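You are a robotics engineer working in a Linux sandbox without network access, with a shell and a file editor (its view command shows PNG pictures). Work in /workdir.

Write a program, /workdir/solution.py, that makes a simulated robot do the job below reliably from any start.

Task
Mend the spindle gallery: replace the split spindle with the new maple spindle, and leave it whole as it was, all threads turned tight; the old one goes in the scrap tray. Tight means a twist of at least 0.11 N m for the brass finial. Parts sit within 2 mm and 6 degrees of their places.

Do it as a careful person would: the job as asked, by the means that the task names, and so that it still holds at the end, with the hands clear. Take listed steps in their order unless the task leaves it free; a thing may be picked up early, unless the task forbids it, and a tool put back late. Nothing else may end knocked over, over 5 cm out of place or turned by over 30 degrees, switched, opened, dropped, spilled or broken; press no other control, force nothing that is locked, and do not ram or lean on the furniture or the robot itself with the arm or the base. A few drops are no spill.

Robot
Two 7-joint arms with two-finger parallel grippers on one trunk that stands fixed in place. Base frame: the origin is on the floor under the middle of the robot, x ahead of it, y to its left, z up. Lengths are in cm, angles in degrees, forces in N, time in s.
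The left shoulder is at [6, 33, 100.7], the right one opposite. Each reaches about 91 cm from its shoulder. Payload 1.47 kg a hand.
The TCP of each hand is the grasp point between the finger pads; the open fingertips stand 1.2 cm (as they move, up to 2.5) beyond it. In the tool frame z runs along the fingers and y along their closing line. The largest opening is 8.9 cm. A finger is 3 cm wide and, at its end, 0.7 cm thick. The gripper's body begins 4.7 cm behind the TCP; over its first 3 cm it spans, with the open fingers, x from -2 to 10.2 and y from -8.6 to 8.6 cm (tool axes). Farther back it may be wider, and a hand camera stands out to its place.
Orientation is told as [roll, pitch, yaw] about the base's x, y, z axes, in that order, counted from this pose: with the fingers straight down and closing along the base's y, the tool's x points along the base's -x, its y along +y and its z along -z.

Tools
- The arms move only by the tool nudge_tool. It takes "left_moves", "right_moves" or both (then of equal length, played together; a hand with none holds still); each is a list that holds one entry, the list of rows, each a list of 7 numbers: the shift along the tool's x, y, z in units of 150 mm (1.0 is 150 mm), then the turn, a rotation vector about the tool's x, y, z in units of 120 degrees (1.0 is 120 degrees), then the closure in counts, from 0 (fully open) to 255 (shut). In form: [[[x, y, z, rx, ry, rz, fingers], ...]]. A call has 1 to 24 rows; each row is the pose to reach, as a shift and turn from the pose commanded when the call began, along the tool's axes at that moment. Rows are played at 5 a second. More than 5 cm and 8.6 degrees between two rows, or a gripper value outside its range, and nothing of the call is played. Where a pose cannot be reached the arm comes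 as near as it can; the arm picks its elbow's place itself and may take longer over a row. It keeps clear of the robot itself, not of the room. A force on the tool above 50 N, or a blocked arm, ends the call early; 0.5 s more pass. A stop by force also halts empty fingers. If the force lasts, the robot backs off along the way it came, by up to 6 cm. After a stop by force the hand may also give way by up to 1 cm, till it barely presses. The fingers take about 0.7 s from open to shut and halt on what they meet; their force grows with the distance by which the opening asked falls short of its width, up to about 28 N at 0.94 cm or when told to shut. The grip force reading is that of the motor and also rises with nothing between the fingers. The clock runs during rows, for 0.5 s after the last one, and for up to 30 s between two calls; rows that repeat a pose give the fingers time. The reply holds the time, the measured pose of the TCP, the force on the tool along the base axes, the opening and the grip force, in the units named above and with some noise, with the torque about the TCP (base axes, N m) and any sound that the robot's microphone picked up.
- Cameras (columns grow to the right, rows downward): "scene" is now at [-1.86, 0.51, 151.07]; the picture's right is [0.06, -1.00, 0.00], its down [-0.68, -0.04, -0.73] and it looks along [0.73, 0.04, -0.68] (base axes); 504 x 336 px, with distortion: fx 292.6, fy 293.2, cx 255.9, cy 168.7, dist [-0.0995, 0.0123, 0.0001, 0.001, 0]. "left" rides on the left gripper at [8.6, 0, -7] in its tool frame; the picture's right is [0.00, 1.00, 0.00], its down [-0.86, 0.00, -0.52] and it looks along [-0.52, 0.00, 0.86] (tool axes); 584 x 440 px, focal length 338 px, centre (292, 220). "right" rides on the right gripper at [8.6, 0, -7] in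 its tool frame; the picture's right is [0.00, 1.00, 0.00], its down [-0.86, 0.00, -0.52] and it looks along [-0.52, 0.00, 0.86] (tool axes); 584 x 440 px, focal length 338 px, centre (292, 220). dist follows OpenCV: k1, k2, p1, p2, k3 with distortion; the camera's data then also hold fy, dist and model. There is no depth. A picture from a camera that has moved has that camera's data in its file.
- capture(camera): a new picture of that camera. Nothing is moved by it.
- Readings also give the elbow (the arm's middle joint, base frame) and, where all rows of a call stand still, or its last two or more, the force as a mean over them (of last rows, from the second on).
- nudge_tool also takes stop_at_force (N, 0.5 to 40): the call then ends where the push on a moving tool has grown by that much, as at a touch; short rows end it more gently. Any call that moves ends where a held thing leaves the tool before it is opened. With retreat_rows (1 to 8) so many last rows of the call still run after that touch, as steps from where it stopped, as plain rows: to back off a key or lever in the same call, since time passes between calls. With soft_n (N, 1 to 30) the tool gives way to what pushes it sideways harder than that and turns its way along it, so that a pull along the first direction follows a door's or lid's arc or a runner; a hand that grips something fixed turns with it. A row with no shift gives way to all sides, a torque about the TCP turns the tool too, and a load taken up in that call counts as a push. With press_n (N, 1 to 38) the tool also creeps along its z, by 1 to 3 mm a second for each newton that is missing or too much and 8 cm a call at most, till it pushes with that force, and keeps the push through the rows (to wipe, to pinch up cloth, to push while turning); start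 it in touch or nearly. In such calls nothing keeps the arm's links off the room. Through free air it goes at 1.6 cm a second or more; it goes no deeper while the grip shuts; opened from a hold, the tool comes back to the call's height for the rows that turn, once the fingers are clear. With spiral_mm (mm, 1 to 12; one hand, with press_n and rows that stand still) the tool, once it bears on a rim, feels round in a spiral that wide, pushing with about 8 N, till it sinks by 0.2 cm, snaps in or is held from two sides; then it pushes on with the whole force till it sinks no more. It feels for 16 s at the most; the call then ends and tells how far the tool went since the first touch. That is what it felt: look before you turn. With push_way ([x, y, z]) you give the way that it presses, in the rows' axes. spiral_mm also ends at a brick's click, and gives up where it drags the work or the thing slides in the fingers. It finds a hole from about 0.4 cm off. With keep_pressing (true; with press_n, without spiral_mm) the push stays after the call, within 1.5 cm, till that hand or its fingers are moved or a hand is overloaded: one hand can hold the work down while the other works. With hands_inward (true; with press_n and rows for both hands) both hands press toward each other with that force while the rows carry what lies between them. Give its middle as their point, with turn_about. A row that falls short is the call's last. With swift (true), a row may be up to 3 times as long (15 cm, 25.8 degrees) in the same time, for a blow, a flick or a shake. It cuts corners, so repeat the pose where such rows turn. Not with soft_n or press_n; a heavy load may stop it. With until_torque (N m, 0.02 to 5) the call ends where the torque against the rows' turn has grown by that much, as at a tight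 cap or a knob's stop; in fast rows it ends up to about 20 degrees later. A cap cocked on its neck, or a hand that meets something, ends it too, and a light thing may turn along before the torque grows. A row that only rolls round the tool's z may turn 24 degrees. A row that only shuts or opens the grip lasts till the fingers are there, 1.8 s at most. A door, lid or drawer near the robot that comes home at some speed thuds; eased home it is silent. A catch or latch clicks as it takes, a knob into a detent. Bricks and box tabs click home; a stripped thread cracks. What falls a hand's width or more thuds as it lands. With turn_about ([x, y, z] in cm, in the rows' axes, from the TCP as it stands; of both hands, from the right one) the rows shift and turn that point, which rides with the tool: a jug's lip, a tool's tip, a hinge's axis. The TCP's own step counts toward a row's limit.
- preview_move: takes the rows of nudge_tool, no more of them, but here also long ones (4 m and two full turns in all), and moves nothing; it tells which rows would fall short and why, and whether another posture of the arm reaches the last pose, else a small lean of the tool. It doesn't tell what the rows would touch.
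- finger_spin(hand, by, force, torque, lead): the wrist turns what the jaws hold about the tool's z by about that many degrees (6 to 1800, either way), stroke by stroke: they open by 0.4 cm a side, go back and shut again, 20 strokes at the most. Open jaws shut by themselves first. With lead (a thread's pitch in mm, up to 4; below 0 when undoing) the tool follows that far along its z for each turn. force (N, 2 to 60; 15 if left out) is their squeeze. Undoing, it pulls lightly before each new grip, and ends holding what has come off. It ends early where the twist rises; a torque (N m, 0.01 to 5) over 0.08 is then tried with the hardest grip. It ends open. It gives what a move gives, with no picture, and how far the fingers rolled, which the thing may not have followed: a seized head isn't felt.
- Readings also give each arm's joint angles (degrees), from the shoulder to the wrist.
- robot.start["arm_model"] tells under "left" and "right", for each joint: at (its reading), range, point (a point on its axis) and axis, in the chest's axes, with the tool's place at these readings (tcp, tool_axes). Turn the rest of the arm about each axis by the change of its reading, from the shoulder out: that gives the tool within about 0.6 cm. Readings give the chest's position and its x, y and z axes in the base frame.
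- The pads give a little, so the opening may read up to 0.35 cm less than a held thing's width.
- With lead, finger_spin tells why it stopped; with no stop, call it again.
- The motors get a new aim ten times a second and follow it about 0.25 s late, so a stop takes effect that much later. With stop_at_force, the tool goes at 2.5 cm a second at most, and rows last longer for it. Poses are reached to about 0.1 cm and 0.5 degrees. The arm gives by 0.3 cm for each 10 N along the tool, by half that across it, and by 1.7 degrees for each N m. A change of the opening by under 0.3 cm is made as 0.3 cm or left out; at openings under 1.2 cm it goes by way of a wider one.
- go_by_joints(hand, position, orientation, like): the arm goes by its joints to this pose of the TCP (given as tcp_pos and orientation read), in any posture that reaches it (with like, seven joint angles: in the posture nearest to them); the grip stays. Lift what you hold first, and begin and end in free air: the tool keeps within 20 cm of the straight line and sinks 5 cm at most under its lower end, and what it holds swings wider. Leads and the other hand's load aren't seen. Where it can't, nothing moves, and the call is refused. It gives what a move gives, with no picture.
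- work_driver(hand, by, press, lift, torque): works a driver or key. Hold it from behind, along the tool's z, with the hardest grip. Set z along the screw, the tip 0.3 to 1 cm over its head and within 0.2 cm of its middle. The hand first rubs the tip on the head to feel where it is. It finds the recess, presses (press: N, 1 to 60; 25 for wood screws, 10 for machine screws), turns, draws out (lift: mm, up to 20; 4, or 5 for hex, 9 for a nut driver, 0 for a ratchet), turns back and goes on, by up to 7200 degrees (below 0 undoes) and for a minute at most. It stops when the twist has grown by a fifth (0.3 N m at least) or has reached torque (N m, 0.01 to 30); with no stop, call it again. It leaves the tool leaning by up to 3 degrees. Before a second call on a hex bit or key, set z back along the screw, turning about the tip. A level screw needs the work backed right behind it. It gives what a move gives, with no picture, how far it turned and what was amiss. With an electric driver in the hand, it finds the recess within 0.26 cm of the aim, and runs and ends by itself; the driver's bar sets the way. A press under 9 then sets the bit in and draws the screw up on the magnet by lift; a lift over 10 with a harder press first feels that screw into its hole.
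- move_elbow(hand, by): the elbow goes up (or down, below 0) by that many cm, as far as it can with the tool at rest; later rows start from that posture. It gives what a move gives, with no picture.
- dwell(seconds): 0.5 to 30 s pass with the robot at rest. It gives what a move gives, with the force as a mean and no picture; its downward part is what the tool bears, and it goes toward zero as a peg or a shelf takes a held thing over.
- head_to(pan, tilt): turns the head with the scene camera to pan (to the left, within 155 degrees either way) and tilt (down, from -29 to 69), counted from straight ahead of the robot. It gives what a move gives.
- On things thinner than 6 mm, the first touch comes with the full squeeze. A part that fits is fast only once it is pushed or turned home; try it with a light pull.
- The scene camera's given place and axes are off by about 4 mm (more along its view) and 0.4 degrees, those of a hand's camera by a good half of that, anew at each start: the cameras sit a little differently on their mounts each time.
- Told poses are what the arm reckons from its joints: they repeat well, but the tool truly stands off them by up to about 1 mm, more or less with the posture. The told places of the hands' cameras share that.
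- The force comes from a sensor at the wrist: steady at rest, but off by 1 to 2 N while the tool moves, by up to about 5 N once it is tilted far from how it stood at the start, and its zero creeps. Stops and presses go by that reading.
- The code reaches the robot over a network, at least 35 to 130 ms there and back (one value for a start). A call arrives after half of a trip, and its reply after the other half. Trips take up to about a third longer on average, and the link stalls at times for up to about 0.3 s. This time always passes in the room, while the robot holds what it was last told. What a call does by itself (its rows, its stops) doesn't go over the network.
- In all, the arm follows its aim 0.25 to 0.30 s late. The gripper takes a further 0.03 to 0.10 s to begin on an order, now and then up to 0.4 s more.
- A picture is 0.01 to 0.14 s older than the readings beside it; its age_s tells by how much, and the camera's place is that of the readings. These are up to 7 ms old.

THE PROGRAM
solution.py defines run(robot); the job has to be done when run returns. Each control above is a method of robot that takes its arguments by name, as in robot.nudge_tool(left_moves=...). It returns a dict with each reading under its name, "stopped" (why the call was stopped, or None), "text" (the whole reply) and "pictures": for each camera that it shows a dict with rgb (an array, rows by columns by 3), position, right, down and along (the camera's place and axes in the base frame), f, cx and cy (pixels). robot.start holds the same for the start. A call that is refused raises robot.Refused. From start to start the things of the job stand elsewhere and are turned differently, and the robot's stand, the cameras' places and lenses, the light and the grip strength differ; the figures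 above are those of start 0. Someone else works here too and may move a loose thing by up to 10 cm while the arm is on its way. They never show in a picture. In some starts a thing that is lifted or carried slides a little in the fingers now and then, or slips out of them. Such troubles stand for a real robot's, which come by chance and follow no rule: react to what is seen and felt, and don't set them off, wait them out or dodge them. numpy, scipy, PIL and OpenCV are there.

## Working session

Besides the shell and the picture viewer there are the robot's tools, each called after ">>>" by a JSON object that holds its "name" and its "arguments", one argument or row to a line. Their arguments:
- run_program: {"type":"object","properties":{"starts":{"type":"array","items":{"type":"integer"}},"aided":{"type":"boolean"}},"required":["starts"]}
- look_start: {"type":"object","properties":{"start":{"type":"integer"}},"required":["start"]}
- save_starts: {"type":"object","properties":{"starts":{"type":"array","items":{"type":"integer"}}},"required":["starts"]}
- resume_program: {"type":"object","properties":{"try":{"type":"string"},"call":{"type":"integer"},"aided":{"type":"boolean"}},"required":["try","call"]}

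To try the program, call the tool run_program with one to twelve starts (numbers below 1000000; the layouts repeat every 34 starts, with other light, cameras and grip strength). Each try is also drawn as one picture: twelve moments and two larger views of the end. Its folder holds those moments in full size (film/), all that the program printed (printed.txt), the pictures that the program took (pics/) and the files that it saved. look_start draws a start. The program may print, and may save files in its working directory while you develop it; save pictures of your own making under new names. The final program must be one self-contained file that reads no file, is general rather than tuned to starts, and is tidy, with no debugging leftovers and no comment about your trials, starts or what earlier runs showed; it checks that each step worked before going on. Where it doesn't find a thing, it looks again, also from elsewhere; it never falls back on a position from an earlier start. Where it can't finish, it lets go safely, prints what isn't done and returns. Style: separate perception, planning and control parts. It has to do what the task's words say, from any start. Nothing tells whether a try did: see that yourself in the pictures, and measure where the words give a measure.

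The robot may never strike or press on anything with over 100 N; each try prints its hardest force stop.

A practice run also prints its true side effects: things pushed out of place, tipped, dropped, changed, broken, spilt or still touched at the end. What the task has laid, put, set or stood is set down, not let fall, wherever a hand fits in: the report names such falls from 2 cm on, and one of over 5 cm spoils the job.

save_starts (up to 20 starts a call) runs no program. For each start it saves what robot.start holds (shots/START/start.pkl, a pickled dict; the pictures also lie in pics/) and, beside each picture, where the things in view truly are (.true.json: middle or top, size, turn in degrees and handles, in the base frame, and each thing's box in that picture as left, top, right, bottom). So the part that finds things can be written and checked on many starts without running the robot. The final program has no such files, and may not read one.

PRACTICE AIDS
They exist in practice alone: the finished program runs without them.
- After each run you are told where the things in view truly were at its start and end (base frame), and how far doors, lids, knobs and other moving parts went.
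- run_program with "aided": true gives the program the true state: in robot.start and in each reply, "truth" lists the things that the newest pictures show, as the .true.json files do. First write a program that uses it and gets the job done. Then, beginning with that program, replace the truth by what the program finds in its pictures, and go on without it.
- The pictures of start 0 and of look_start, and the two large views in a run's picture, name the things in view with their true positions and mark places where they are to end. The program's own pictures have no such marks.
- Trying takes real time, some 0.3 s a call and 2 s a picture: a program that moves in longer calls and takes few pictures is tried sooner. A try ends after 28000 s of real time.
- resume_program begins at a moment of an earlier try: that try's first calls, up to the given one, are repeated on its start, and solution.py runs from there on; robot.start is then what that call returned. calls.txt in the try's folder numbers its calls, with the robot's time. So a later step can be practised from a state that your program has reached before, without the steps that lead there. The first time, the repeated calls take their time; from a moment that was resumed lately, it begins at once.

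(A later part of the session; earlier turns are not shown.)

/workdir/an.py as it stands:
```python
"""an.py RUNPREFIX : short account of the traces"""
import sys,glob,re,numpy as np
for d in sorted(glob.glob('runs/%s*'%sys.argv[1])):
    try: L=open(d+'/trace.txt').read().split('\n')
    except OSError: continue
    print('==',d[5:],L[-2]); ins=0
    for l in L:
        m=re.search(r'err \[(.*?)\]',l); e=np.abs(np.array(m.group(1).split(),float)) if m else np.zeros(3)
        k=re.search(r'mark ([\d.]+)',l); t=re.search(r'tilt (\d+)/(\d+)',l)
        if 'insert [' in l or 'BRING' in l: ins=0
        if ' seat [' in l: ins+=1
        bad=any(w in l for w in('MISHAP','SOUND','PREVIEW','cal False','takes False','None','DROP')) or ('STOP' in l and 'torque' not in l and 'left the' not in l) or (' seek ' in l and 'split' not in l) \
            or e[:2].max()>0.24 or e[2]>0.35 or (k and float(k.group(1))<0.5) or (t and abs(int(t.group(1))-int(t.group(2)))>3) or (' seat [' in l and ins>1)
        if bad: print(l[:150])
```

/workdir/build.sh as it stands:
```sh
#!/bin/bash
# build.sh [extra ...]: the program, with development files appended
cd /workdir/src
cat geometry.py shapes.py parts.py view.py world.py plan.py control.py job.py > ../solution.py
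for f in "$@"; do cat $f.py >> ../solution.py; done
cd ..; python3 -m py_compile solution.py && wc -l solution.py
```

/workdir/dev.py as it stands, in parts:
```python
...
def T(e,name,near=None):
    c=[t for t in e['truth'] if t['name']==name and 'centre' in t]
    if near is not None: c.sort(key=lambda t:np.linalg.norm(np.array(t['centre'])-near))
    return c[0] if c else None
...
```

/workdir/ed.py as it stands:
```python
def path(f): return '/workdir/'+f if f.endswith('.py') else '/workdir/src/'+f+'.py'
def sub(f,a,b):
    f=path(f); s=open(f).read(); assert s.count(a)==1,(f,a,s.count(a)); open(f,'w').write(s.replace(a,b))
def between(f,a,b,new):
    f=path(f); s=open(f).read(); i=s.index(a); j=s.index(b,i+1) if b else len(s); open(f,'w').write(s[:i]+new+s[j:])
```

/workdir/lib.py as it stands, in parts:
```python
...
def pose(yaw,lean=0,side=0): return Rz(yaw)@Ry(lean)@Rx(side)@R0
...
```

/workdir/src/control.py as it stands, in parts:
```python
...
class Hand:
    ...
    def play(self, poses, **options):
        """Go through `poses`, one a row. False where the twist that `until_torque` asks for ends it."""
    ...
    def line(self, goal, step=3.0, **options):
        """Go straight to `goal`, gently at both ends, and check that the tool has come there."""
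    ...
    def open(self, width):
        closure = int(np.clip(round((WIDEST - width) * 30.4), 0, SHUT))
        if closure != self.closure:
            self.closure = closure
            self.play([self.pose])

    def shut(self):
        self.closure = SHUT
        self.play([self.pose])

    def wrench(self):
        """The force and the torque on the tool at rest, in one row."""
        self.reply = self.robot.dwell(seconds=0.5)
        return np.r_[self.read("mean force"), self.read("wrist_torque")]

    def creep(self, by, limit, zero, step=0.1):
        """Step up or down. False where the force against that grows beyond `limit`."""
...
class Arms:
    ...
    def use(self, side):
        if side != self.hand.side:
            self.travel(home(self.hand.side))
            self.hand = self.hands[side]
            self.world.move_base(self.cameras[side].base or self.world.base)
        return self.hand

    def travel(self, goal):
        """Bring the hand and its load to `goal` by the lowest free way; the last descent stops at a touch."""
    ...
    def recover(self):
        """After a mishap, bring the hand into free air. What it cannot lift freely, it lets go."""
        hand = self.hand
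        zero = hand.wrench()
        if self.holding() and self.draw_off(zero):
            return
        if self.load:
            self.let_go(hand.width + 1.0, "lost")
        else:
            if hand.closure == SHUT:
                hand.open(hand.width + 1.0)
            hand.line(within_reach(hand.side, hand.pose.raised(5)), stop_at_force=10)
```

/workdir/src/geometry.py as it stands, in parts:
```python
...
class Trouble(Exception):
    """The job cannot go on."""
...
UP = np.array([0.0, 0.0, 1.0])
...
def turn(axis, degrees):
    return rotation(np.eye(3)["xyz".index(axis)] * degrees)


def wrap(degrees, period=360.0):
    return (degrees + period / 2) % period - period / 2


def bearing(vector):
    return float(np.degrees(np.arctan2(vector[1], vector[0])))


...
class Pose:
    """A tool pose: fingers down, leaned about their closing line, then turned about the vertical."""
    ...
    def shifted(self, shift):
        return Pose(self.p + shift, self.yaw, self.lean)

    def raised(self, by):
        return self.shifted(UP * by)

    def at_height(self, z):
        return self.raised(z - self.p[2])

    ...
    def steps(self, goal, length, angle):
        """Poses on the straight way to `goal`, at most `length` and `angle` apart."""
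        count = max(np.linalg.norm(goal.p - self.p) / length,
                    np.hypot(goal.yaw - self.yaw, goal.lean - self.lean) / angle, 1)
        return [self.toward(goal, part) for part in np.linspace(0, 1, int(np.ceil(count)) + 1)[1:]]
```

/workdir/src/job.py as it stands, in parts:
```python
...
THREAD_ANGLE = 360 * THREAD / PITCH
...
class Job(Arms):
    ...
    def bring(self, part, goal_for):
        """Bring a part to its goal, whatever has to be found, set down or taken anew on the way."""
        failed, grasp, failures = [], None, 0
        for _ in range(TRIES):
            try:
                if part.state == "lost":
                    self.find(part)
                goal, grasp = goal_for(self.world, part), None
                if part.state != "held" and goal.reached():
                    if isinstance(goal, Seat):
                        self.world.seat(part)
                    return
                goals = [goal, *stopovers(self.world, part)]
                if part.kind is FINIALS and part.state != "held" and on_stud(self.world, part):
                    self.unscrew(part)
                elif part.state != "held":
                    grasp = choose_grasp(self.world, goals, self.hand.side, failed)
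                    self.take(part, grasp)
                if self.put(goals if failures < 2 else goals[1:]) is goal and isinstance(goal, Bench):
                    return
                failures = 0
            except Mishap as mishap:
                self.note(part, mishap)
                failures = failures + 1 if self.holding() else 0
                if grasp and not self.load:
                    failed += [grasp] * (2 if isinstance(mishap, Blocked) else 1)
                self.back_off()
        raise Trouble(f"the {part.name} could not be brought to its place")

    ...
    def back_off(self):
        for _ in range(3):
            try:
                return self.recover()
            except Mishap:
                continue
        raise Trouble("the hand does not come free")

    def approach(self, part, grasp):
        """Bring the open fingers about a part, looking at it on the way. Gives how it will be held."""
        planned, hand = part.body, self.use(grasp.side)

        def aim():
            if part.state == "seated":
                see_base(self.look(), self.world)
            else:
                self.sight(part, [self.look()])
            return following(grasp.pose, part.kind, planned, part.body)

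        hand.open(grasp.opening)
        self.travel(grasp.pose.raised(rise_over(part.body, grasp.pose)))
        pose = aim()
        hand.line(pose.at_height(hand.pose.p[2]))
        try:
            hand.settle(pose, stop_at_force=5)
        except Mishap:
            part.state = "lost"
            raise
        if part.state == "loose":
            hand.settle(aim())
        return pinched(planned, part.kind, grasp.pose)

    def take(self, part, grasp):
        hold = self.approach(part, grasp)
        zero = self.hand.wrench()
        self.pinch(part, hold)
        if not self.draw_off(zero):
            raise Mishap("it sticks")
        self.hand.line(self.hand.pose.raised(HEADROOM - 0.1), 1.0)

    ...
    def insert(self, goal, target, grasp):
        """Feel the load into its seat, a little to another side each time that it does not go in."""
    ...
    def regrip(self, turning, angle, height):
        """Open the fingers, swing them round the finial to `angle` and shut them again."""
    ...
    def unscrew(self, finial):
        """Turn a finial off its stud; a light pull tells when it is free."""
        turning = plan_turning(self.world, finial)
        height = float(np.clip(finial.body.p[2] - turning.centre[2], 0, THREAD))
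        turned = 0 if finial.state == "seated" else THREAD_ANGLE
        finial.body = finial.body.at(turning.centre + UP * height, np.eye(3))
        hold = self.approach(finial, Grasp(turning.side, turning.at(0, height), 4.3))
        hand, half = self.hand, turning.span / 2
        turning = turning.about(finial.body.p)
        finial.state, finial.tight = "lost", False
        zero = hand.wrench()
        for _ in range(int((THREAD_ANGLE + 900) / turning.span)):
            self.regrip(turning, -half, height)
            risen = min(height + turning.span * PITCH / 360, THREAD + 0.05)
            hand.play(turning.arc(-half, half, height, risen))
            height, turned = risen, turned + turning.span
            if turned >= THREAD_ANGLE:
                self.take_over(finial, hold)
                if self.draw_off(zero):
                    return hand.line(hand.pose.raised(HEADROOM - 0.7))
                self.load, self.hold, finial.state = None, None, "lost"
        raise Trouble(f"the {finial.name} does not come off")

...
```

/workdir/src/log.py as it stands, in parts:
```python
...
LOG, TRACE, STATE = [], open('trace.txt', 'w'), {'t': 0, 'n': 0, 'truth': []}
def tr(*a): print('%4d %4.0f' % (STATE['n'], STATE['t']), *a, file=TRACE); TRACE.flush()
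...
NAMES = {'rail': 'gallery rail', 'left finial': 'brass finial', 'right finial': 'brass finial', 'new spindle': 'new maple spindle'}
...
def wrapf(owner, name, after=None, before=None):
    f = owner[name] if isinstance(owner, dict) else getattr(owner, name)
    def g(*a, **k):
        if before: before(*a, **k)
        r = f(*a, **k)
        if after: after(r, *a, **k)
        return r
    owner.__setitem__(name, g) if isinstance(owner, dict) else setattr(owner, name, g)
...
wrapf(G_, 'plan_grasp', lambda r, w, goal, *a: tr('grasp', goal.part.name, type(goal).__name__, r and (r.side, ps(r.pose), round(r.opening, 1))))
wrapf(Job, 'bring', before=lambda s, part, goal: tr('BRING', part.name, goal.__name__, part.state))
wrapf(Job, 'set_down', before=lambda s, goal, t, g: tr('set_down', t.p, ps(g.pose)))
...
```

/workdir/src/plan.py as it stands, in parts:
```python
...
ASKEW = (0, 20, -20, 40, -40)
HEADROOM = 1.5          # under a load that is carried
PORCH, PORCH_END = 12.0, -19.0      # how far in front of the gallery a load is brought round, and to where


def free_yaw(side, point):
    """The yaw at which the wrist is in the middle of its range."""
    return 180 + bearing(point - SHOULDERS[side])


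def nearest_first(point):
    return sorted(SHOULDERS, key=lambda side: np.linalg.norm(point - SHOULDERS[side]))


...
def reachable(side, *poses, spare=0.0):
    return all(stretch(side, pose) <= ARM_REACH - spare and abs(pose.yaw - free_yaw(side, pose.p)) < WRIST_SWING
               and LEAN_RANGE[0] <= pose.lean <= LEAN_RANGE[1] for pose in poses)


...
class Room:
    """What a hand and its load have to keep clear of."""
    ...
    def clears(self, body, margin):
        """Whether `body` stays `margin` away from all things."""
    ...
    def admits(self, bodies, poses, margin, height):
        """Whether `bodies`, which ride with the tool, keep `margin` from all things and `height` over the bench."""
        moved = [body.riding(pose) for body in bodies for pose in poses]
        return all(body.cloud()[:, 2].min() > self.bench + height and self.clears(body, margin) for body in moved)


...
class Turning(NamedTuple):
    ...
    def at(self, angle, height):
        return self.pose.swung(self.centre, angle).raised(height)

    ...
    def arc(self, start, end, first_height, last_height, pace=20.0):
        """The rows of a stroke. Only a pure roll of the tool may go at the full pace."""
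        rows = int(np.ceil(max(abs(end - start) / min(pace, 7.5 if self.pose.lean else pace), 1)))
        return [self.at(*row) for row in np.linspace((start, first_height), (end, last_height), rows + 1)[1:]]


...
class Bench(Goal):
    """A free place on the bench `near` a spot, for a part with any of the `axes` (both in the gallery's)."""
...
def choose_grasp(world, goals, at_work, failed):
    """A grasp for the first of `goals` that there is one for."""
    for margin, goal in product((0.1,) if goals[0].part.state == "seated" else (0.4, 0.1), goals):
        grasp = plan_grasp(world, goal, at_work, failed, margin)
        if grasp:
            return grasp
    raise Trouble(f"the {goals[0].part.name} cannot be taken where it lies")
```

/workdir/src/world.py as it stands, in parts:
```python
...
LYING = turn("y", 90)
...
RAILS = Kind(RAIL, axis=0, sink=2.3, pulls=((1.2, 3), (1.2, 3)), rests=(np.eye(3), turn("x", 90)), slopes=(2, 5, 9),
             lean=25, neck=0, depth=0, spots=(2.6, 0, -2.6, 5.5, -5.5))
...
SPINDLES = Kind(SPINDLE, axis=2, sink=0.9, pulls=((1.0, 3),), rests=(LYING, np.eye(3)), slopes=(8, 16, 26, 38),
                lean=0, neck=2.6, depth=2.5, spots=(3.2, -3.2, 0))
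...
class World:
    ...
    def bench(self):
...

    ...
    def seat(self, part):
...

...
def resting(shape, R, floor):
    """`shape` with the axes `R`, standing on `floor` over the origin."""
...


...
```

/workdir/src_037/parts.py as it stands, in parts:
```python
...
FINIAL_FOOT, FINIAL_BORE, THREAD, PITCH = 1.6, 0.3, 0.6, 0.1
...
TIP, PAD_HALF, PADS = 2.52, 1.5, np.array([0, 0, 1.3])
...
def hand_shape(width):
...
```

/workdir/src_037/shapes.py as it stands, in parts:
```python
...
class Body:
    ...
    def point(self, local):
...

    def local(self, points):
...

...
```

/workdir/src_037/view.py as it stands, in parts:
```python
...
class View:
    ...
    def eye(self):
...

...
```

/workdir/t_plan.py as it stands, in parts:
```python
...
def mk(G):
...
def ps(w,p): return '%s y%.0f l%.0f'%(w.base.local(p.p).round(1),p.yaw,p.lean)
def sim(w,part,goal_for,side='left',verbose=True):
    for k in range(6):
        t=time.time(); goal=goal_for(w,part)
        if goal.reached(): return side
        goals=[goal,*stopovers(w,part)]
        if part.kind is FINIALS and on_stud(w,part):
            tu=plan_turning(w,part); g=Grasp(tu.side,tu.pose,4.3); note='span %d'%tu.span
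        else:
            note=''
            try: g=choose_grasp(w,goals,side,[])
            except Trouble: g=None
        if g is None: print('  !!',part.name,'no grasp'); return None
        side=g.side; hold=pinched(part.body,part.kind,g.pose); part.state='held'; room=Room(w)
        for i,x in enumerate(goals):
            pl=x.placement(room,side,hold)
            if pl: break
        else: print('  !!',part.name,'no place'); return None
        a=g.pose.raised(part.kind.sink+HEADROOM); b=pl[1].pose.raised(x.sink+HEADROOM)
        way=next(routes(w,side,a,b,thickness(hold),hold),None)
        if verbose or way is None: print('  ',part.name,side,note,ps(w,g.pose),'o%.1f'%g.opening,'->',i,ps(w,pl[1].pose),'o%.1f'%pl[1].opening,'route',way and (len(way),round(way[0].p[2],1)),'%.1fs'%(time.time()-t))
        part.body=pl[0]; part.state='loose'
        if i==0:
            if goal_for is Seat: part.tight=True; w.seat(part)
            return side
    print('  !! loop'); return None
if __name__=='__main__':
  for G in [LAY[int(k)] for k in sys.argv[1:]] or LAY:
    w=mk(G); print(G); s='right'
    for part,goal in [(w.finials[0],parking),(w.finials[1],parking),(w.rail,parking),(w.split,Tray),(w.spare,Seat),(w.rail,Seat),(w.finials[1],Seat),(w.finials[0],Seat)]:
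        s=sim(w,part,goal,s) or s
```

View /workdir/pics/a.png

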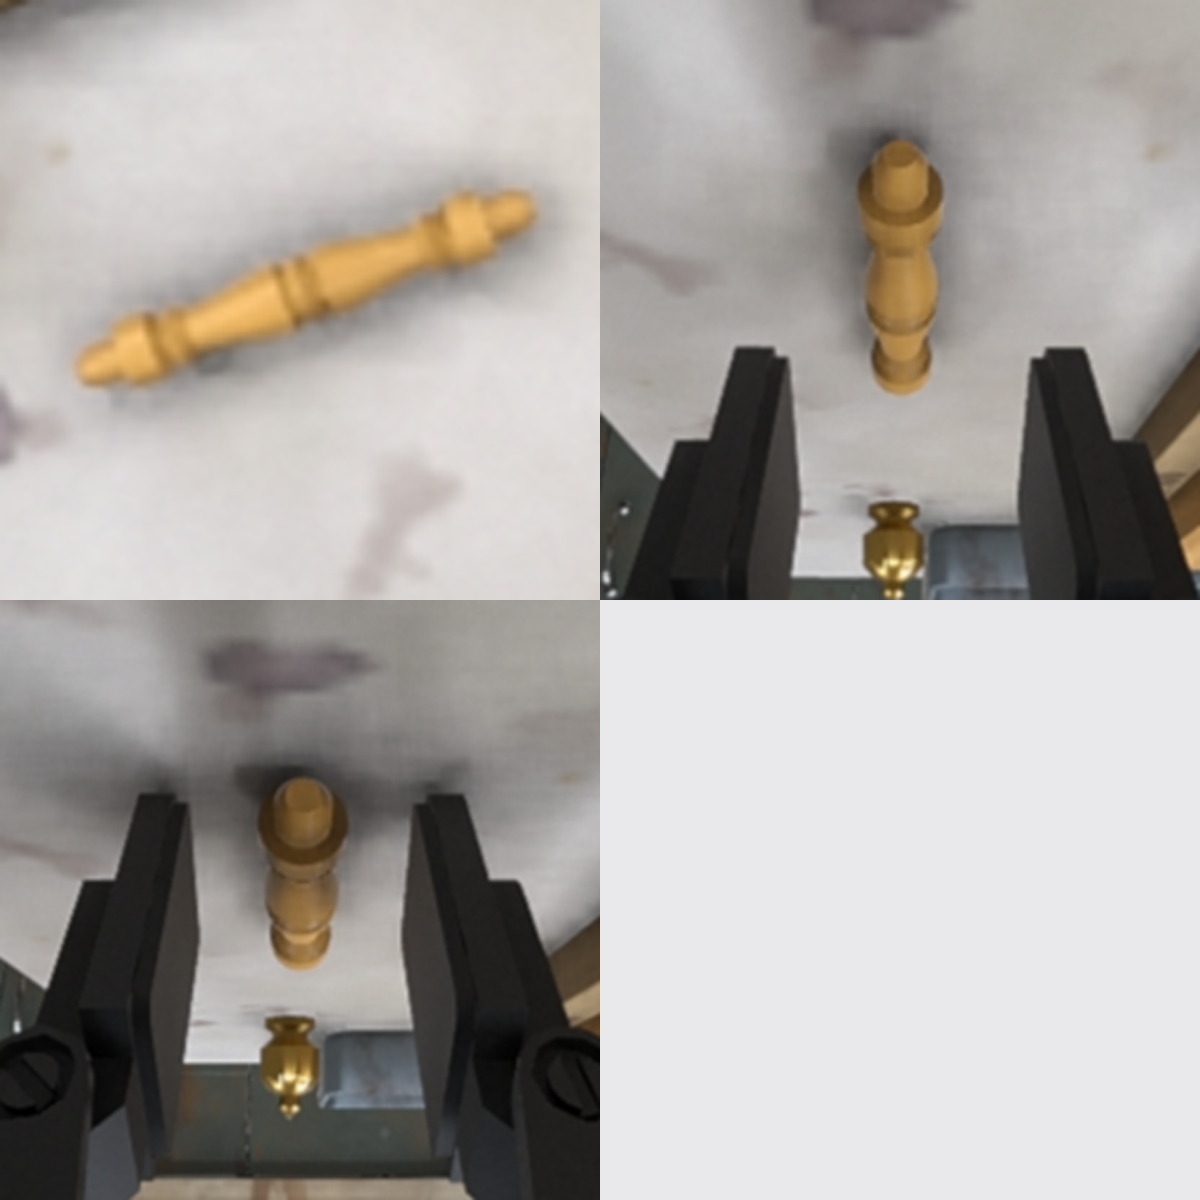

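```bash
cd /workdir && cat > /tmp/e.py <<'E'
import sys; sys.path.insert(0,'/workdir')
from ed import *
W,P,C,J='world','plan','control','job'
sub(P,'''    """A grasp for the first of `goals` that there is one for."""''','''    """A grasp for the first of `goals` that there is one for, with room to spare if that can be had, or None."""''')
between(P,'''    raise Trouble(f"the {goals[0].part.name} cannot be taken where it lies")''',None,'''    return None


def plan_drag(world, part):
    """How the shut fingers can press on a part that is hemmed in and draw it into the open.

    Gives the hand and its first and last pose.
    """
    body, room, cloud = part.body, Room(world, part.body), part.body.cloud()
    top = np.r_[body.p[:2], cloud[np.linalg.norm((cloud - body.p)[:, :2], axis=1) < 1.5, 2].max()]
    hemmed = part.state == "loose" and not room.clears(body, 3)
    for way in (0, 30, -30, 60, -60, 90, -90, 135, -135, 180) * hemmed:
        ahead = turn("z", way) @ world.base.R[:, 1]
        if not all(room.clears(body.at(body.p + ahead * gone), gone / 3 - 0.2) for gone in np.linspace(1, DRAG, 4)):
            continue
        for lead, side, yaw in product((-1, 0, 1), nearest_first(top), bearing(ahead) + np.array([0, 180])):
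            middle = free_yaw(side, top)
            first = Pose(top + ahead * lead - UP * -TIP, middle + wrap(yaw - middle))
            poses = [first.raised(3), first, *first.steps(first.shifted(ahead * DRAG), 1, 1)]
            if reachable(side, *poses) and room.admits([hand_shape(0.0)], poses, 0.1, 0.1):
                return side, first, poses[-1]
    raise Trouble(f"the {part.name} cannot be taken where it lies")
'''.replace('- UP * -TIP','+ UP * TIP'))
sub(P,'''HEADROOM = 1.5          # under a load that is carried
''','''HEADROOM = 1.5          # under a load that is carried
DRAG = 4.0              # how far a part that is hemmed in is drawn along
''')
sub(J,'''                    grasp = choose_grasp(self.world, goals, self.hand.side, failed)
                    self.take(part, grasp)
''','''                    grasp = choose_grasp(self.world, goals, self.hand.side, failed)
                    if not grasp:
                        self.drag(part, *plan_drag(self.world, part))
                        continue
                    self.take(part, grasp)
''')
sub(J,'''    def approach(self, part, grasp):''','''    def drag(self, part, side, first, last):
        """Press the shut fingers on a part and draw it along the bench."""
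        hand = self.use(side)
        hand.shut()
        self.travel(first.raised(3))
        part.state = "lost"
        hand.line(first.raised(0.6), stop_at_force=5)
        if not hand.creep(-1.2, 3, hand.wrench()):
            hand.line(last.at_height(hand.pose.p[2]), 0.5)
        hand.line(hand.pose.raised(3))
        part.body = part.body.at(part.body.p + last.p - first.p)

    def approach(self, part, grasp):''')
sub(J,'''        zero = hand.wrench()
        for _ in range(int((THREAD_ANGLE + 900) / turning.span)):
            self.regrip(turning, -half, height)
            risen = min(height + turning.span * PITCH / 360, THREAD + 0.05)
            hand.play(turning.arc(-half, half, height, risen))
            height, turned = risen, turned + turning.span
            if turned >= THREAD_ANGLE:
''','''        for _ in range(int((THREAD_ANGLE + 900) / turning.span)):
            turned += turning.span
            hand.open(3.7)
            zero = hand.wrench() if turned >= THREAD_ANGLE else None
            self.regrip(turning, -half, height)
            risen = min(height + turning.span * PITCH / 360, THREAD + 0.05)
            hand.play(turning.arc(-half, half, height, risen))
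            height = risen
            if turned >= THREAD_ANGLE:
''')
sub('t_plan.py','''            try: g=choose_grasp(w,goals,side,[])
            except Trouble: g=None''','''            g=choose_grasp(w,goals,side,[])
            if g is None:
                try: side,a,b=plan_drag(w,part)
                except Trouble: print('  !! no drag'); return None
                print('   drag',w.base.local(part.body.p).round(1),w.base.R.T@(b.p-a.p),ps(w,a),side); part.body=part.body.at(part.body.p+(b.p-a.p)*(0.5 if part.kind is SPINDLES else 1)); continue''')
sub('log','''wrapf(Job, 'bring',''','''wrapf(Job, 'drag', before=lambda s, part, side, a, b: tr('DRAG', part.name, s.world.base.local(part.body.p), ps(a), b.p - a.p))
wrapf(Job, 'bring',''')
E
python3 /tmp/e.py && ./build.sh log && sed -i "s/'takes False','None','DROP'/'takes False','DRAG','DROP'/; s/or (' seat \[' in l and ins>1)/or (' seat [' in l and ins>1) or ('hold' in l and 'None' in l)/" an.py && sed -i "s/'cal False','takes False'/'cal False','thread takes False'/" an.py && cat > /tmp/t.py <<'E'
import sys; sys.path.insert(0,'/workdir')
from t_plan import *
def park(w,p,x,y,R=np.eye(3)): p.body=resting(p.kind.shape,w.base.R@R,0); p.body=p.body.at(p.body.p+w.base.point((x,y,0))); p.state='loose'
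for G in [(70,16),(55,11),(65,-4)]:
  for name,x,y,R in [('s',9.5,5.66,LYING),('s',-3,5.66,LYING),('r',0.3,6.4,np.eye(3)),('f',10,6.2,LYING),('f',-18.9,7.4,np.eye(3)),('f',18.1,4.3,turn('z',104)@LYING),('s',3,-5.66,LYING)]:
    w=mk(G); park(w,w.finials[0],-17,12); park(w,w.finials[1],33,2); w.split.state='lost'
    p={'s':w.spare,'r':w.rail,'f':w.finials[0]}[name]
    if name=='s': park(w,w.rail,46,12)
    else: w.seat(w.spare)
    park(w,p,x,y,R); t=time.time(); print(G,name,x,y); r=sim(w,p,Seat,verbose=False); print('   ->',r,'%.0fs'%(time.time()-t))
E
timeout 570 python3 /tmp/t.py
```

```text
1921 solution.py
(70, 16) s 9.5 5.66
  !! no drag
   -> None 12s
(70, 16) s -3 5.66
   drag [-3.   5.7  0.7] [-0.  4.  0.] [-3.   6.7  3.8] y0 l0 left
   -> left 16s
(70, 16) r 0.3 6.4
   drag [0.3 6.4 0.7] [-0.  4.  0.] [0.3 5.4 3.9] y0 l0 left
   -> left 4s
(70, 16) f 10 6.2
   drag [10.   6.2  1.1] [-2.    3.46  0.  ] [9.5 7.1 4.7] y30 l0 left
   -> left 3s
(70, 16) f -18.9 7.4
   drag [-18.9   7.4   1.6] [2.   3.46 0.  ] [-19.4   6.5   6. ] y150 l0 right
   -> left 9s
(70, 16) f 18.1 4.3
   drag [18.1  4.3  1.1] [-0.  4.  0.] [18.1  5.3  4.7] y180 l0 left
   -> left 1s
(70, 16) s 3 -5.66
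  !! no drag
   -> None 9s
(55, 11) s 9.5 5.66
   drag [9.5 5.7 0.7] [-0.  4.  0.] [9.5 6.7 3.8] y0 l0 left
   -> left 21s
(55, 11) s -3 5.66
   drag [-3.   5.7  0.7] [-0.  4.  0.] [-3.   6.7  3.8] y0 l0 left
   -> left 25s
(55, 11) r 0.3 6.4
   drag [0.3 6.4 0.7] [-0.  4.  0.] [0.3 5.4 3.9] y0 l0 left
   -> left 6s
(55, 11) f 10 6.2
   drag [10.   6.2  1.1] [-0.  4.  0.] [10.   5.2  4.7] y0 l0 left
   -> right 4s
(55, 11) f -18.9 7.4
   drag [-18.9   7.4   1.6] [2.   3.46 0.  ] [-19.4   6.5   6. ] y150 l0 right
   -> right 10s
(55, 11) f 18.1 4.3
   drag [18.1  4.3  1.1] [-0.  4.  0.] [18.1  5.3  4.7] y180 l0 left
   -> right 4s
(55, 11) s 3 -5.66
   drag [ 3.  -5.7  0.7] [ 0. -4.  0.] [ 3.  -6.7  3.8] y0 l0 left
   -> left 19s
(65, -4) s 9.5 5.66
   drag [9.5 5.7 0.7] [-0.  4.  0.] [9.5 6.7 3.8] y0 l0 left
   -> left 22s
(65, -4) s -3 5.66
   drag [-3.   5.7  0.7] [-0.  4.  0.] [-3.   6.7  3.8] y360 l0 right
   -> right 21s
(65, -4) r 0.3 6.4
   drag [0.3 6.4 0.7] [0. 4. 0.] [0.3 5.4 3.9] y360 l0 right
   -> right 5s
(65, -4) f 10 6.2
   drag [10.   6.2  1.1] [-0.  4.  0.] [10.   5.2  4.7] y0 l0 left
   -> right 4s
(65, -4) f -18.9 7.4
   drag [-18.9   7.4   1.6] [2.   3.46 0.  ] [-19.4   6.5   6. ] y150 l0 right
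   -> right 8s
(65, -4) f 18.1 4.3
   drag [18.1  4.3  1.1] [-0.  4.  0.] [18.1  5.3  4.7] y180 l0 left
   -> right 4s
(65, -4) s 3 -5.66
  !! no drag
   -> None 12s
```

```bash
cd /workdir && python3 - <<'E'
from ed import *
sub('plan','product((-1, 0, 1), nearest_first(top)','product((-1, 0, 1, 1.3), nearest_first(top)')
E
cat > src/hem.py <<'E'

# ---- development only: push parts against the plinth, then recover ----
def shove(s, part, x, R, y_end):
    w = s.world
    s.bring(part, lambda w, p: Bench(w, p, R, (x, 12)))
    b = w.base.local(part.body.p); half = np.ptp(w.base.local(part.body.cloud())[:, 1]) / 2
    hand = s.use('left'); hand.shut()
    a = Pose(w.base.point((b[0], b[1] + half + 1.6, 0.25 + TIP)), 270)
    s.travel(a.raised(4)); hand.line(a, stop_at_force=5); part.state = 'lost'
    try: hand.line(Pose(w.base.point((b[0], 5.03 + 2 * half + 0.7, 0.25 + TIP)), 270), 0.4)
    except Mishap as m: tr('shove', m)
    hand.line(hand.pose.shifted(w.base.R[:, 1] * 2.5)); hand.line(hand.pose.raised(5))
    part.body = part.body.at(w.base.point((b[0], 6.5, b[2])))
def cycle(s):
    w = s.world; rng = np.random.default_rng()
    for f in w.finials: s.bring(f, parking)
    def trial(part, R, goal):
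        tr('BRING trial', part.name)
        try:
            shove(s, part, rng.uniform(-8, 8) if part.kind is not RAILS else rng.uniform(-1, 4), R, 0); s.bring(part, goal); tr('RECOVERED')
        except (Trouble, Mishap) as t: tr('MISHAP FAILED', t); s.back_off()
    trial(w.rail, [np.eye(3), turn('z', 180)], parking)
    trial(w.finials[1], [LYING, turn('z', 180) @ LYING], parking)
    trial(w.split, [turn('z', y) @ turn('y', k) for y in (0, 180) for k in (90, 62, 118)], Tray)
    trial(w.spare, [turn('z', y) @ turn('y', k) for y in (0, 180) for k in (90, 62, 118)], Seat)
Job.steps = lambda s: [('survey', s.survey), ('cycle', lambda: cycle(s))]
Job.note = lambda s, part, m: tr('MISHAP', part.name, m, ps(s.hand.pose), s.hand.width)
_find = Job.find
def find2(s, part):
    try: _find(s, part)
    finally:
        c = [t for t in STATE['truth'] if t['name'] == NAMES.get(part.name, part.name) and 'centre' in t]
        tr('TRUE', *[(s.world.base.local(np.array(t['centre'])).round(1), t['tilt'], t['yaw']) for t in c])
Job.find = find2
E
./build.sh log hem
```

```text
1955 solution.py
```

>>> {"name": "run_program", "arguments": {
  "starts": [226,227,229],
  "aided": true
}}

```text
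start 226: the program ran to its end; ended at 1133 s after 751 calls; force stops 0; side effects: scrap tray was pushed out of place; picture: runs/041_start226/film.png
truly, at the start (base frame, cm): maple spindle middle [60.0, 14.5, 86.1], turned -90.0 degrees; new maple spindle middle [57.0, 29.5, 85.1], turned -90.0 degrees; maple spindle middle [60.0, 6.0, 86.1], turned -90.0 degrees; maple spindle middle [60.0, 1.7, 86.1], turned -90.0 degrees; maple spindle middle [60.0, -2.5, 86.1], turned -90.0 degrees; gallery rail middle [60.0, 6.0, 90.3], turned -90.0 degrees; brass finial middle [60.0, 18.8, 92.7], turned -90.0 degrees; brass finial middle [60.0, -6.8, 92.7], turned -90.0 degrees; split spindle middle [60.0, 10.2, 86.1], turned -90.0 degrees; scrap tray top [57.0, -18.5, 80.4], turned -90.0 degrees; gallery base middle [60.0, 6.0, 86.3], turned -90.0 degrees; lid middle [75.5, -20.5, 99.3], turned -110.0 degrees; scrap tray middle [57.0, -18.5, 81.2], turned -90.0 degrees
truly, at the end (base frame, cm): maple spindle middle [59.9, 14.5, 86.1], turned -90.0 degrees; new maple spindle middle [48.1, 3.9, 80.7], turned 178.0 degrees; maple spindle middle [60.0, 6.0, 86.1], turned -90.0 degrees; maple spindle middle [60.0, 1.7, 86.1], turned -90.0 degrees; maple spindle middle [60.0, -2.5, 86.1], turned -90.0 degrees; gallery rail middle [47.9, 52.1, 80.7], turned -90.0 degrees; brass finial middle [57.9, 38.7, 81.7], turned 75.0 degrees; brass finial middle [47.9, -10.9, 81.7], turned -90.0 degrees; split spindle middle [59.4, -23.8, 81.0], turned -87.0 degrees; scrap tray top [59.0, -23.6, 80.4], turned -87.0 degrees; scrap tray middle [59.0, -23.6, 81.2], turned -87.0 degrees; lid middle [75.5, -20.5, 99.3], turned -110.0 degrees
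The gallery is mended, its finials are tight and the split spindle lies in the tray.

start 227: the program ran to its end; ended at 1507 s after 969 calls; force stops 0; side effects: none; picture: runs/041_start227/film.png
truly, at the start (base frame, cm): maple spindle middle [60.0, 9.5, 86.1], turned -90.0 degrees; new maple spindle middle [57.0, 24.5, 85.1], turned -90.0 degrees; maple spindle middle [60.0, 1.0, 86.1], turned -90.0 degrees; maple spindle middle [60.0, -3.3, 86.1], turned -90.0 degrees; maple spindle middle [60.0, -7.5, 86.1], turned -90.0 degrees; gallery rail middle [60.0, 1.0, 90.3], turned -90.0 degrees; brass finial middle [60.0, 13.8, 92.7], turned -90.0 degrees; brass finial middle [60.0, -11.8, 92.7], turned -90.0 degrees; split spindle middle [60.0, 5.2, 86.1], turned -90.0 degrees; scrap tray top [57.0, -23.5, 80.4], turned -90.0 degrees; scrap tray middle [57.0, -23.5, 81.2], turned -90.0 degrees; gallery base middle [60.0, 1.0, 86.3], turned -90.0 degrees
truly, at the end (base frame, cm): maple spindle middle [60.0, 9.4, 86.1], turned -90.0 degrees; new maple spindle middle [60.0, 5.2, 86.1], turned 14.0 degrees; maple spindle middle [60.0, 1.0, 86.1], turned -90.0 degrees; maple spindle middle [60.0, -3.3, 86.1], turned -90.0 degrees; maple spindle middle [60.1, -7.5, 86.1], turned -90.0 degrees; gallery rail middle [47.9, 47.1, 80.7], turned -90.0 degrees; brass finial middle [58.2, 34.0, 81.7], turned -165.0 degrees; brass finial middle [48.0, -15.8, 81.7], turned -75.0 degrees; split spindle middle [56.9, -24.1, 81.1], turned 87.0 degrees; scrap tray top [57.1, -23.8, 80.4], turned -91.0 degrees; scrap tray middle [57.1, -23.8, 81.2], turned -91.0 degrees; lid middle [75.5, -25.5, 99.3], turned -110.0 degrees; honey dye bottle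 middle [75.5, -25.5, 89.9], turned -110.0 degrees; dyed maple slat middle [76.0, 55.5, 82.8], turned -90.0 degrees
The gallery is mended, its finials are tight and the split spindle lies in the tray.

start 229: the program ran to its end; ended at 810 s after 517 calls; force stops 0; side effects: none; picture: runs/041_start229/film.png
truly, at the start (base frame, cm): maple spindle middle [65.0, 19.5, 86.1], turned -90.0 degrees; new maple spindle middle [62.0, 34.5, 85.1], turned -90.0 degrees; maple spindle middle [65.0, 11.0, 86.1], turned -90.0 degrees; maple spindle middle [65.0, 6.7, 86.1], turned -90.0 degrees; maple spindle middle [65.0, 2.5, 86.1], turned -90.0 degrees; gallery rail middle [65.0, 11.0, 90.3], turned -90.0 degrees; brass finial middle [65.0, 23.8, 92.7], turned -90.0 degrees; brass finial middle [65.0, -1.8, 92.7], turned -90.0 degrees; split spindle middle [65.0, 15.2, 86.1], turned -90.0 degrees; scrap tray top [62.0, -13.5, 80.4], turned -90.0 degrees; scrap tray middle [62.0, -13.5, 81.2], turned -90.0 degrees; gallery base middle [65.0, 11.0, 86.3], turned -90.0 degrees
truly, at the end (base frame, cm): maple spindle middle [65.0, 19.5, 86.1], turned -90.0 degrees; new maple spindle middle [62.0, 34.5, 85.1], turned -90.0 degrees; maple spindle middle [65.0, 11.1, 86.1], turned -90.0 degrees; maple spindle middle [65.0, 6.8, 86.1], turned -90.0 degrees; maple spindle middle [65.0, 2.6, 86.1], turned -90.0 degrees; gallery rail middle [52.9, 57.2, 80.7], turned -90.0 degrees; brass finial middle [58.1, 4.4, 81.1], turned -180.0 degrees; brass finial middle [53.0, -5.9, 81.7], turned -152.0 degrees; split spindle middle [65.0, 15.3, 86.1], turned -90.0 degrees; scrap tray top [62.0, -13.5, 80.4], turned -90.0 degrees
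Stopped: the hand does not come free. Not done: cycle.
The hand could not be taken back: no free way for the hand.
```

```bash
cd /workdir && for d in runs/041_start*; do echo == $d; grep -E "trial|shove|DRAG|TRUE|RECOVERED|MISHAP" $d/trace.txt | sed 's/array//g' | cut -c1-150 | head -40; done
```

```text
== runs/041_start226
 220  333 BRING trial rail
 246  361   pic 19 shove/bring/put/check_hold
 288  414 TRUE (([2.8, 6.2, 0.8]), 0, -90.0)
 288  414 DRAG rail [2.73 6.17 0.63] [54.73  8.55 83.76] y0 l0.0 [-4.   -0.01  0.  ]
 313  474 TRUE (([2.8, 9. , 0.8]), 0, -85.0)
 337  517   pic 28 trial/bring/put/check_hold
 361  540 RECOVERED
 361  540 BRING trial left finial
 386  567   pic 33 shove/bring/put/check_hold
 422  612 TRUE (([5.1, 6. , 1.2]), 90, -179.0) (([-16.7,  12. ,   1.8]), 0, -90.0)
 422  612 DRAG left finial [5.15 5.95 1.11] [53.94 10.96 84.6 ] y180 l0.0 [-4.   -0.01  0.  ]
 448  664 TRUE (([5. , 7.8, 1.2]), 90, 1.0) (([-16.7,  12. ,   1.8]), 0, -90.0)
 448  664 DRAG left finial [5.11 7.77 1.1 ] [53.12 10.92 84.6 ] y180 l0.0 [-4.   -0.01  0.  ]
 474  711 TRUE (([5. , 9.6, 1.2]), 90, 1.0) (([-16.7,  12. ,   1.8]), 0, -90.0)
 499  746   pic 44 trial/bring/put/check_hold
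 524  771 RECOVERED
 524  771 BRING trial split spindle
 541  790   pic 48 shove/bring/put/check_hold
 582  847 TRUE (([-2. ,  5.6,  0.7]), 90, 179.0)
 582  847 DRAG split spindle [-2.12  5.64  0.64] [53.29  3.74 83.63] y180 l0.0 [-4.   -0.01  0.  ]
 607  912 TRUE (([-2. ,  7. ,  0.7]), 90, -1.0)
 625  967   pic 56 trial/bring/put/check_hold
 638  988 MISHAP split spindle the tray has been moved [ 54.22 -15.84 105.6 ] y135 l31.2 0.76
 644  993   pic 59 trial/bring/put/check_hold
 688 1044 TRUE (([-29.7,   0.6,   1.1]), 90, -87.0)
 688 1044 RECOVERED
 688 1044 BRING trial new spindle
 712 1078   pic 65 shove/bring/put/check_hold
 744 1121 MISHAP FAILED stopped in row 2 (left hand): the force on the tool changed by as much as was asked
== runs/041_start227
 226  330 BRING trial rail
 249  355   pic 19 shove/bring/put/check_hold
 292  410 TRUE (([3.2, 6.4, 0.7]), 0, -90.0)
 292  410 DRAG rail [3.14 6.31 0.65] [52.75  4.01 83.85] y0 l0.0 [-4.   -0.01  0.  ]
 318  469 TRUE (([3.2, 9.6, 0.7]), 0, -93.0)
 341  512   pic 28 trial/bring/put/check_hold
 366  535 RECOVERED
 366  535 BRING trial left finial
 389  560   pic 33 shove/bring/put/check_hold
 430  615 TRUE (([-4.1,  6.2,  1.1]), 90, 0.0) (([-16.7,  12.1,   1.7]), 0, -75.0)
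 430  615 DRAG left finial [-4.34  6.14  1.11] [54.94 -3.45 84.71] y180 l0.0 [-4.   -0.01  0.  ]
 460  677 TRUE (([-4.1,  7.9,  1.2]), 90, 0.0) (([-16.7,  12. ,   1.8]), 0, -75.0)
 460  677 DRAG left finial [-4.32  7.86  1.11] [53.1  -3.38 84.68] y180 l0.0 [-4.   -0.01  0.  ]
 487  724 TRUE (([-4.1,  9.7,  1.2]), 90, -180.0) (([-16.7,  12. ,   1.8]), 0, -75.0)
 495  749 MISHAP left finial the left finial is not where it was [50.33 -2.82 86.29] y270 l-30.0 4.24
 505  764 TRUE (([ 1.5, 12. ,  1.1]), 90, -179.0) (([-16.7,  12. ,   1.7]), 0, -75.0)
 530  800   pic 47 trial/bring/put/check_hold
 554  828 RECOVERED
 554  828 BRING trial split spindle
 574  848   pic 51 shove/bring/put/check_hold
 616  906 TRUE (([-6.4,  5.9,  0.6]), 90, 178.0)
 616  906 DRAG split spindle [-6.47  5.88  0.65] [53.25 -5.58 83.75] y180 l0.0 [-4.   -0.01  0.  ]
 646  979 TRUE (([-6.3,  6.8,  0.7]), 90, 178.0)
 646  979 DRAG split spindle [-6.35  6.78  0.64] [53.18 -5.41 83.71] y180 l0.0 [-4.   -0.01  0.  ]
 673 1044 TRUE (([-6.3,  8.8,  0.7]), 90, -2.0)
 693 1080   pic 61 trial/bring/put/check_hold
 726 1114 TRUE (([-25. ,   3.1,   1.2]), 90, 87.0)
 726 1114 RECOVERED
 726 1114 BRING trial new spindle
 747 1145   pic 67 shove/bring/put/check_hold
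 789 1202 TRUE (([-4.8,  6.7,  0.7]), 90, 178.0)
 808 1253 MISHAP new spindle it sticks [52.92 -7.91 82.9 ] y228 l50.0 1.52
 823 1270 TRUE (([-4.8,  6.2,  0.6]), 90, 171.0)
 823 1270 DRAG new spindle [-4.9   6.2   0.64] [52.85 -3.99 83.74] y360 l0.0 [-4.    0.01  0.  ]
 852 1348 TRUE (([-4.8,  7.2,  0.7]), 90, -9.0)
 873 1396   pic 79 trial/bring/put/check_hold
 878 1405 MISHAP new spindle stopped in row 1 (right hand): the held thing left the tool [47.98  6.49 92.05] y150 l60.5 0.0
 889 1418 TRUE (([4.4, 9.9, 4.5]), 180, 14.0)
 906 1446   pic 84 trial/bring/put/check_hold
 966 1500 RECOVERED
== runs/041_start229
 251  434 BRING trial rail
 273  459   pic 19 shove/bring/put/check_hold
 315  512 TRUE (([1.6, 6.3, 0.8]), 0, -90.0)
 315  512 DRAG rail [1.64 6.27 0.57] [57.77 12.7  83.76] y0 l0.0 [-4.   -0.01  0.  ]
 342  574 TRUE (([1.6, 9.8, 0.8]), 0, -90.0)
 369  620   pic 28 trial/bring/put/check_hold
 395  645 RECOVERED
 395  645 BRING trial left finial
 419  671   pic 33 shove/bring/put/check_hold
 449  711 shove the arm fell short
 461  726 TRUE (([-6.7,  7. ,  1.2]), 90, -180.0) (([-17. ,  12.1,   1.8]), 0, -152.0)
 461  726 DRAG left finial [-6.75  6.85  1.11] [59.2   4.31 84.68] y180 l0.0 [-4.   -0.01  0.  ]
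 470  745 MISHAP left finial no free way for the hand [ 47.67  12.88 105.69] y154 l31.2 0.0
 473  750 DRAG left finial [-6.75  6.85  1.11] [59.2   4.31 84.68] y180 l0.0 [-4.   -0.01  0.  ]
 482  758 MISHAP left finial no free way for the hand [ 47.67  12.88 110.69] y154 l31.2 0.0
 485  764 DRAG left finial [-6.75  6.85  1.11] [59.2   4.31 84.68] y180 l0.0 [-4.   -0.01  0.  ]
 492  771 MISHAP left finial no free way for the hand [ 47.67  12.88 115.69] y154 l31.2 0.0
 495  777 DRAG left finial [-6.75  6.85  1.11] [59.2   4.31 84.68] y180 l0.0 [-4.   -0.01  0.  ]
 500  784 MISHAP left finial no free way for the hand [ 47.67  12.88 120.69] y154 l31.2 0.0
 503  790 DRAG left finial [-6.75  6.85  1.11] [59.2   4.31 84.68] y180 l0.0 [-4.   -0.01  0.  ]
 504  797 MISHAP left finial no free way for the hand [ 47.67  12.88 125.69] y154 l31.2 0.0
 511  804 MISHAP FAILED the hand does not come free
```

```bash
cd /workdir && ls && wc -l src/*.py && cat build.sh && ls runs | tail -20
```

```text
__pycache__
an.py
banked_037.py
body.py
build.sh
cal.pkl
dev.py
e1.py
ed.py
kin.py
lib.py
mont.py
pics
rp.py
runs
sh.py
shots
solution.py
src
src_037
start0
t1.py
t_base.py
t_cal.py
t_drop.py
t_fh.py
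t_free.py
t_hold.py
t_plan.py
t_prof.py
t_reseek.py
t_seek.py
t_slide.py
truth.py
vw.py
z.py
   235 src/aided.py
   243 src/control.py
    31 src/exp.py
    88 src/geometry.py
    34 src/hem.py
    31 src/inject.py
   399 src/job.py
    94 src/log.py
    28 src/loop.py
    49 src/parts.py
   418 src/plan.py
    20 src/pull.py
    91 src/shapes.py
   246 src/view.py
   293 src/world.py
  2300 total
#!/bin/bash
# build.sh [extra ...]: the program, with development files appended
cd /workdir/src
cat geometry.py shapes.py parts.py view.py world.py plan.py control.py job.py > ../solution.py
for f in "$@"; do cat $f.py >> ../solution.py; done
cd ..; python3 -m py_compile solution.py && wc -l solution.py
038_start209
039_start200
039_start206
039_start208
039_start209
040_start212
040_start213
040_start214
040_start215
040_start216
040_start217
040_start218
040_start219
040_start220
040_start221
040_start224
040_start225
041_start226
041_start227
041_start229
```

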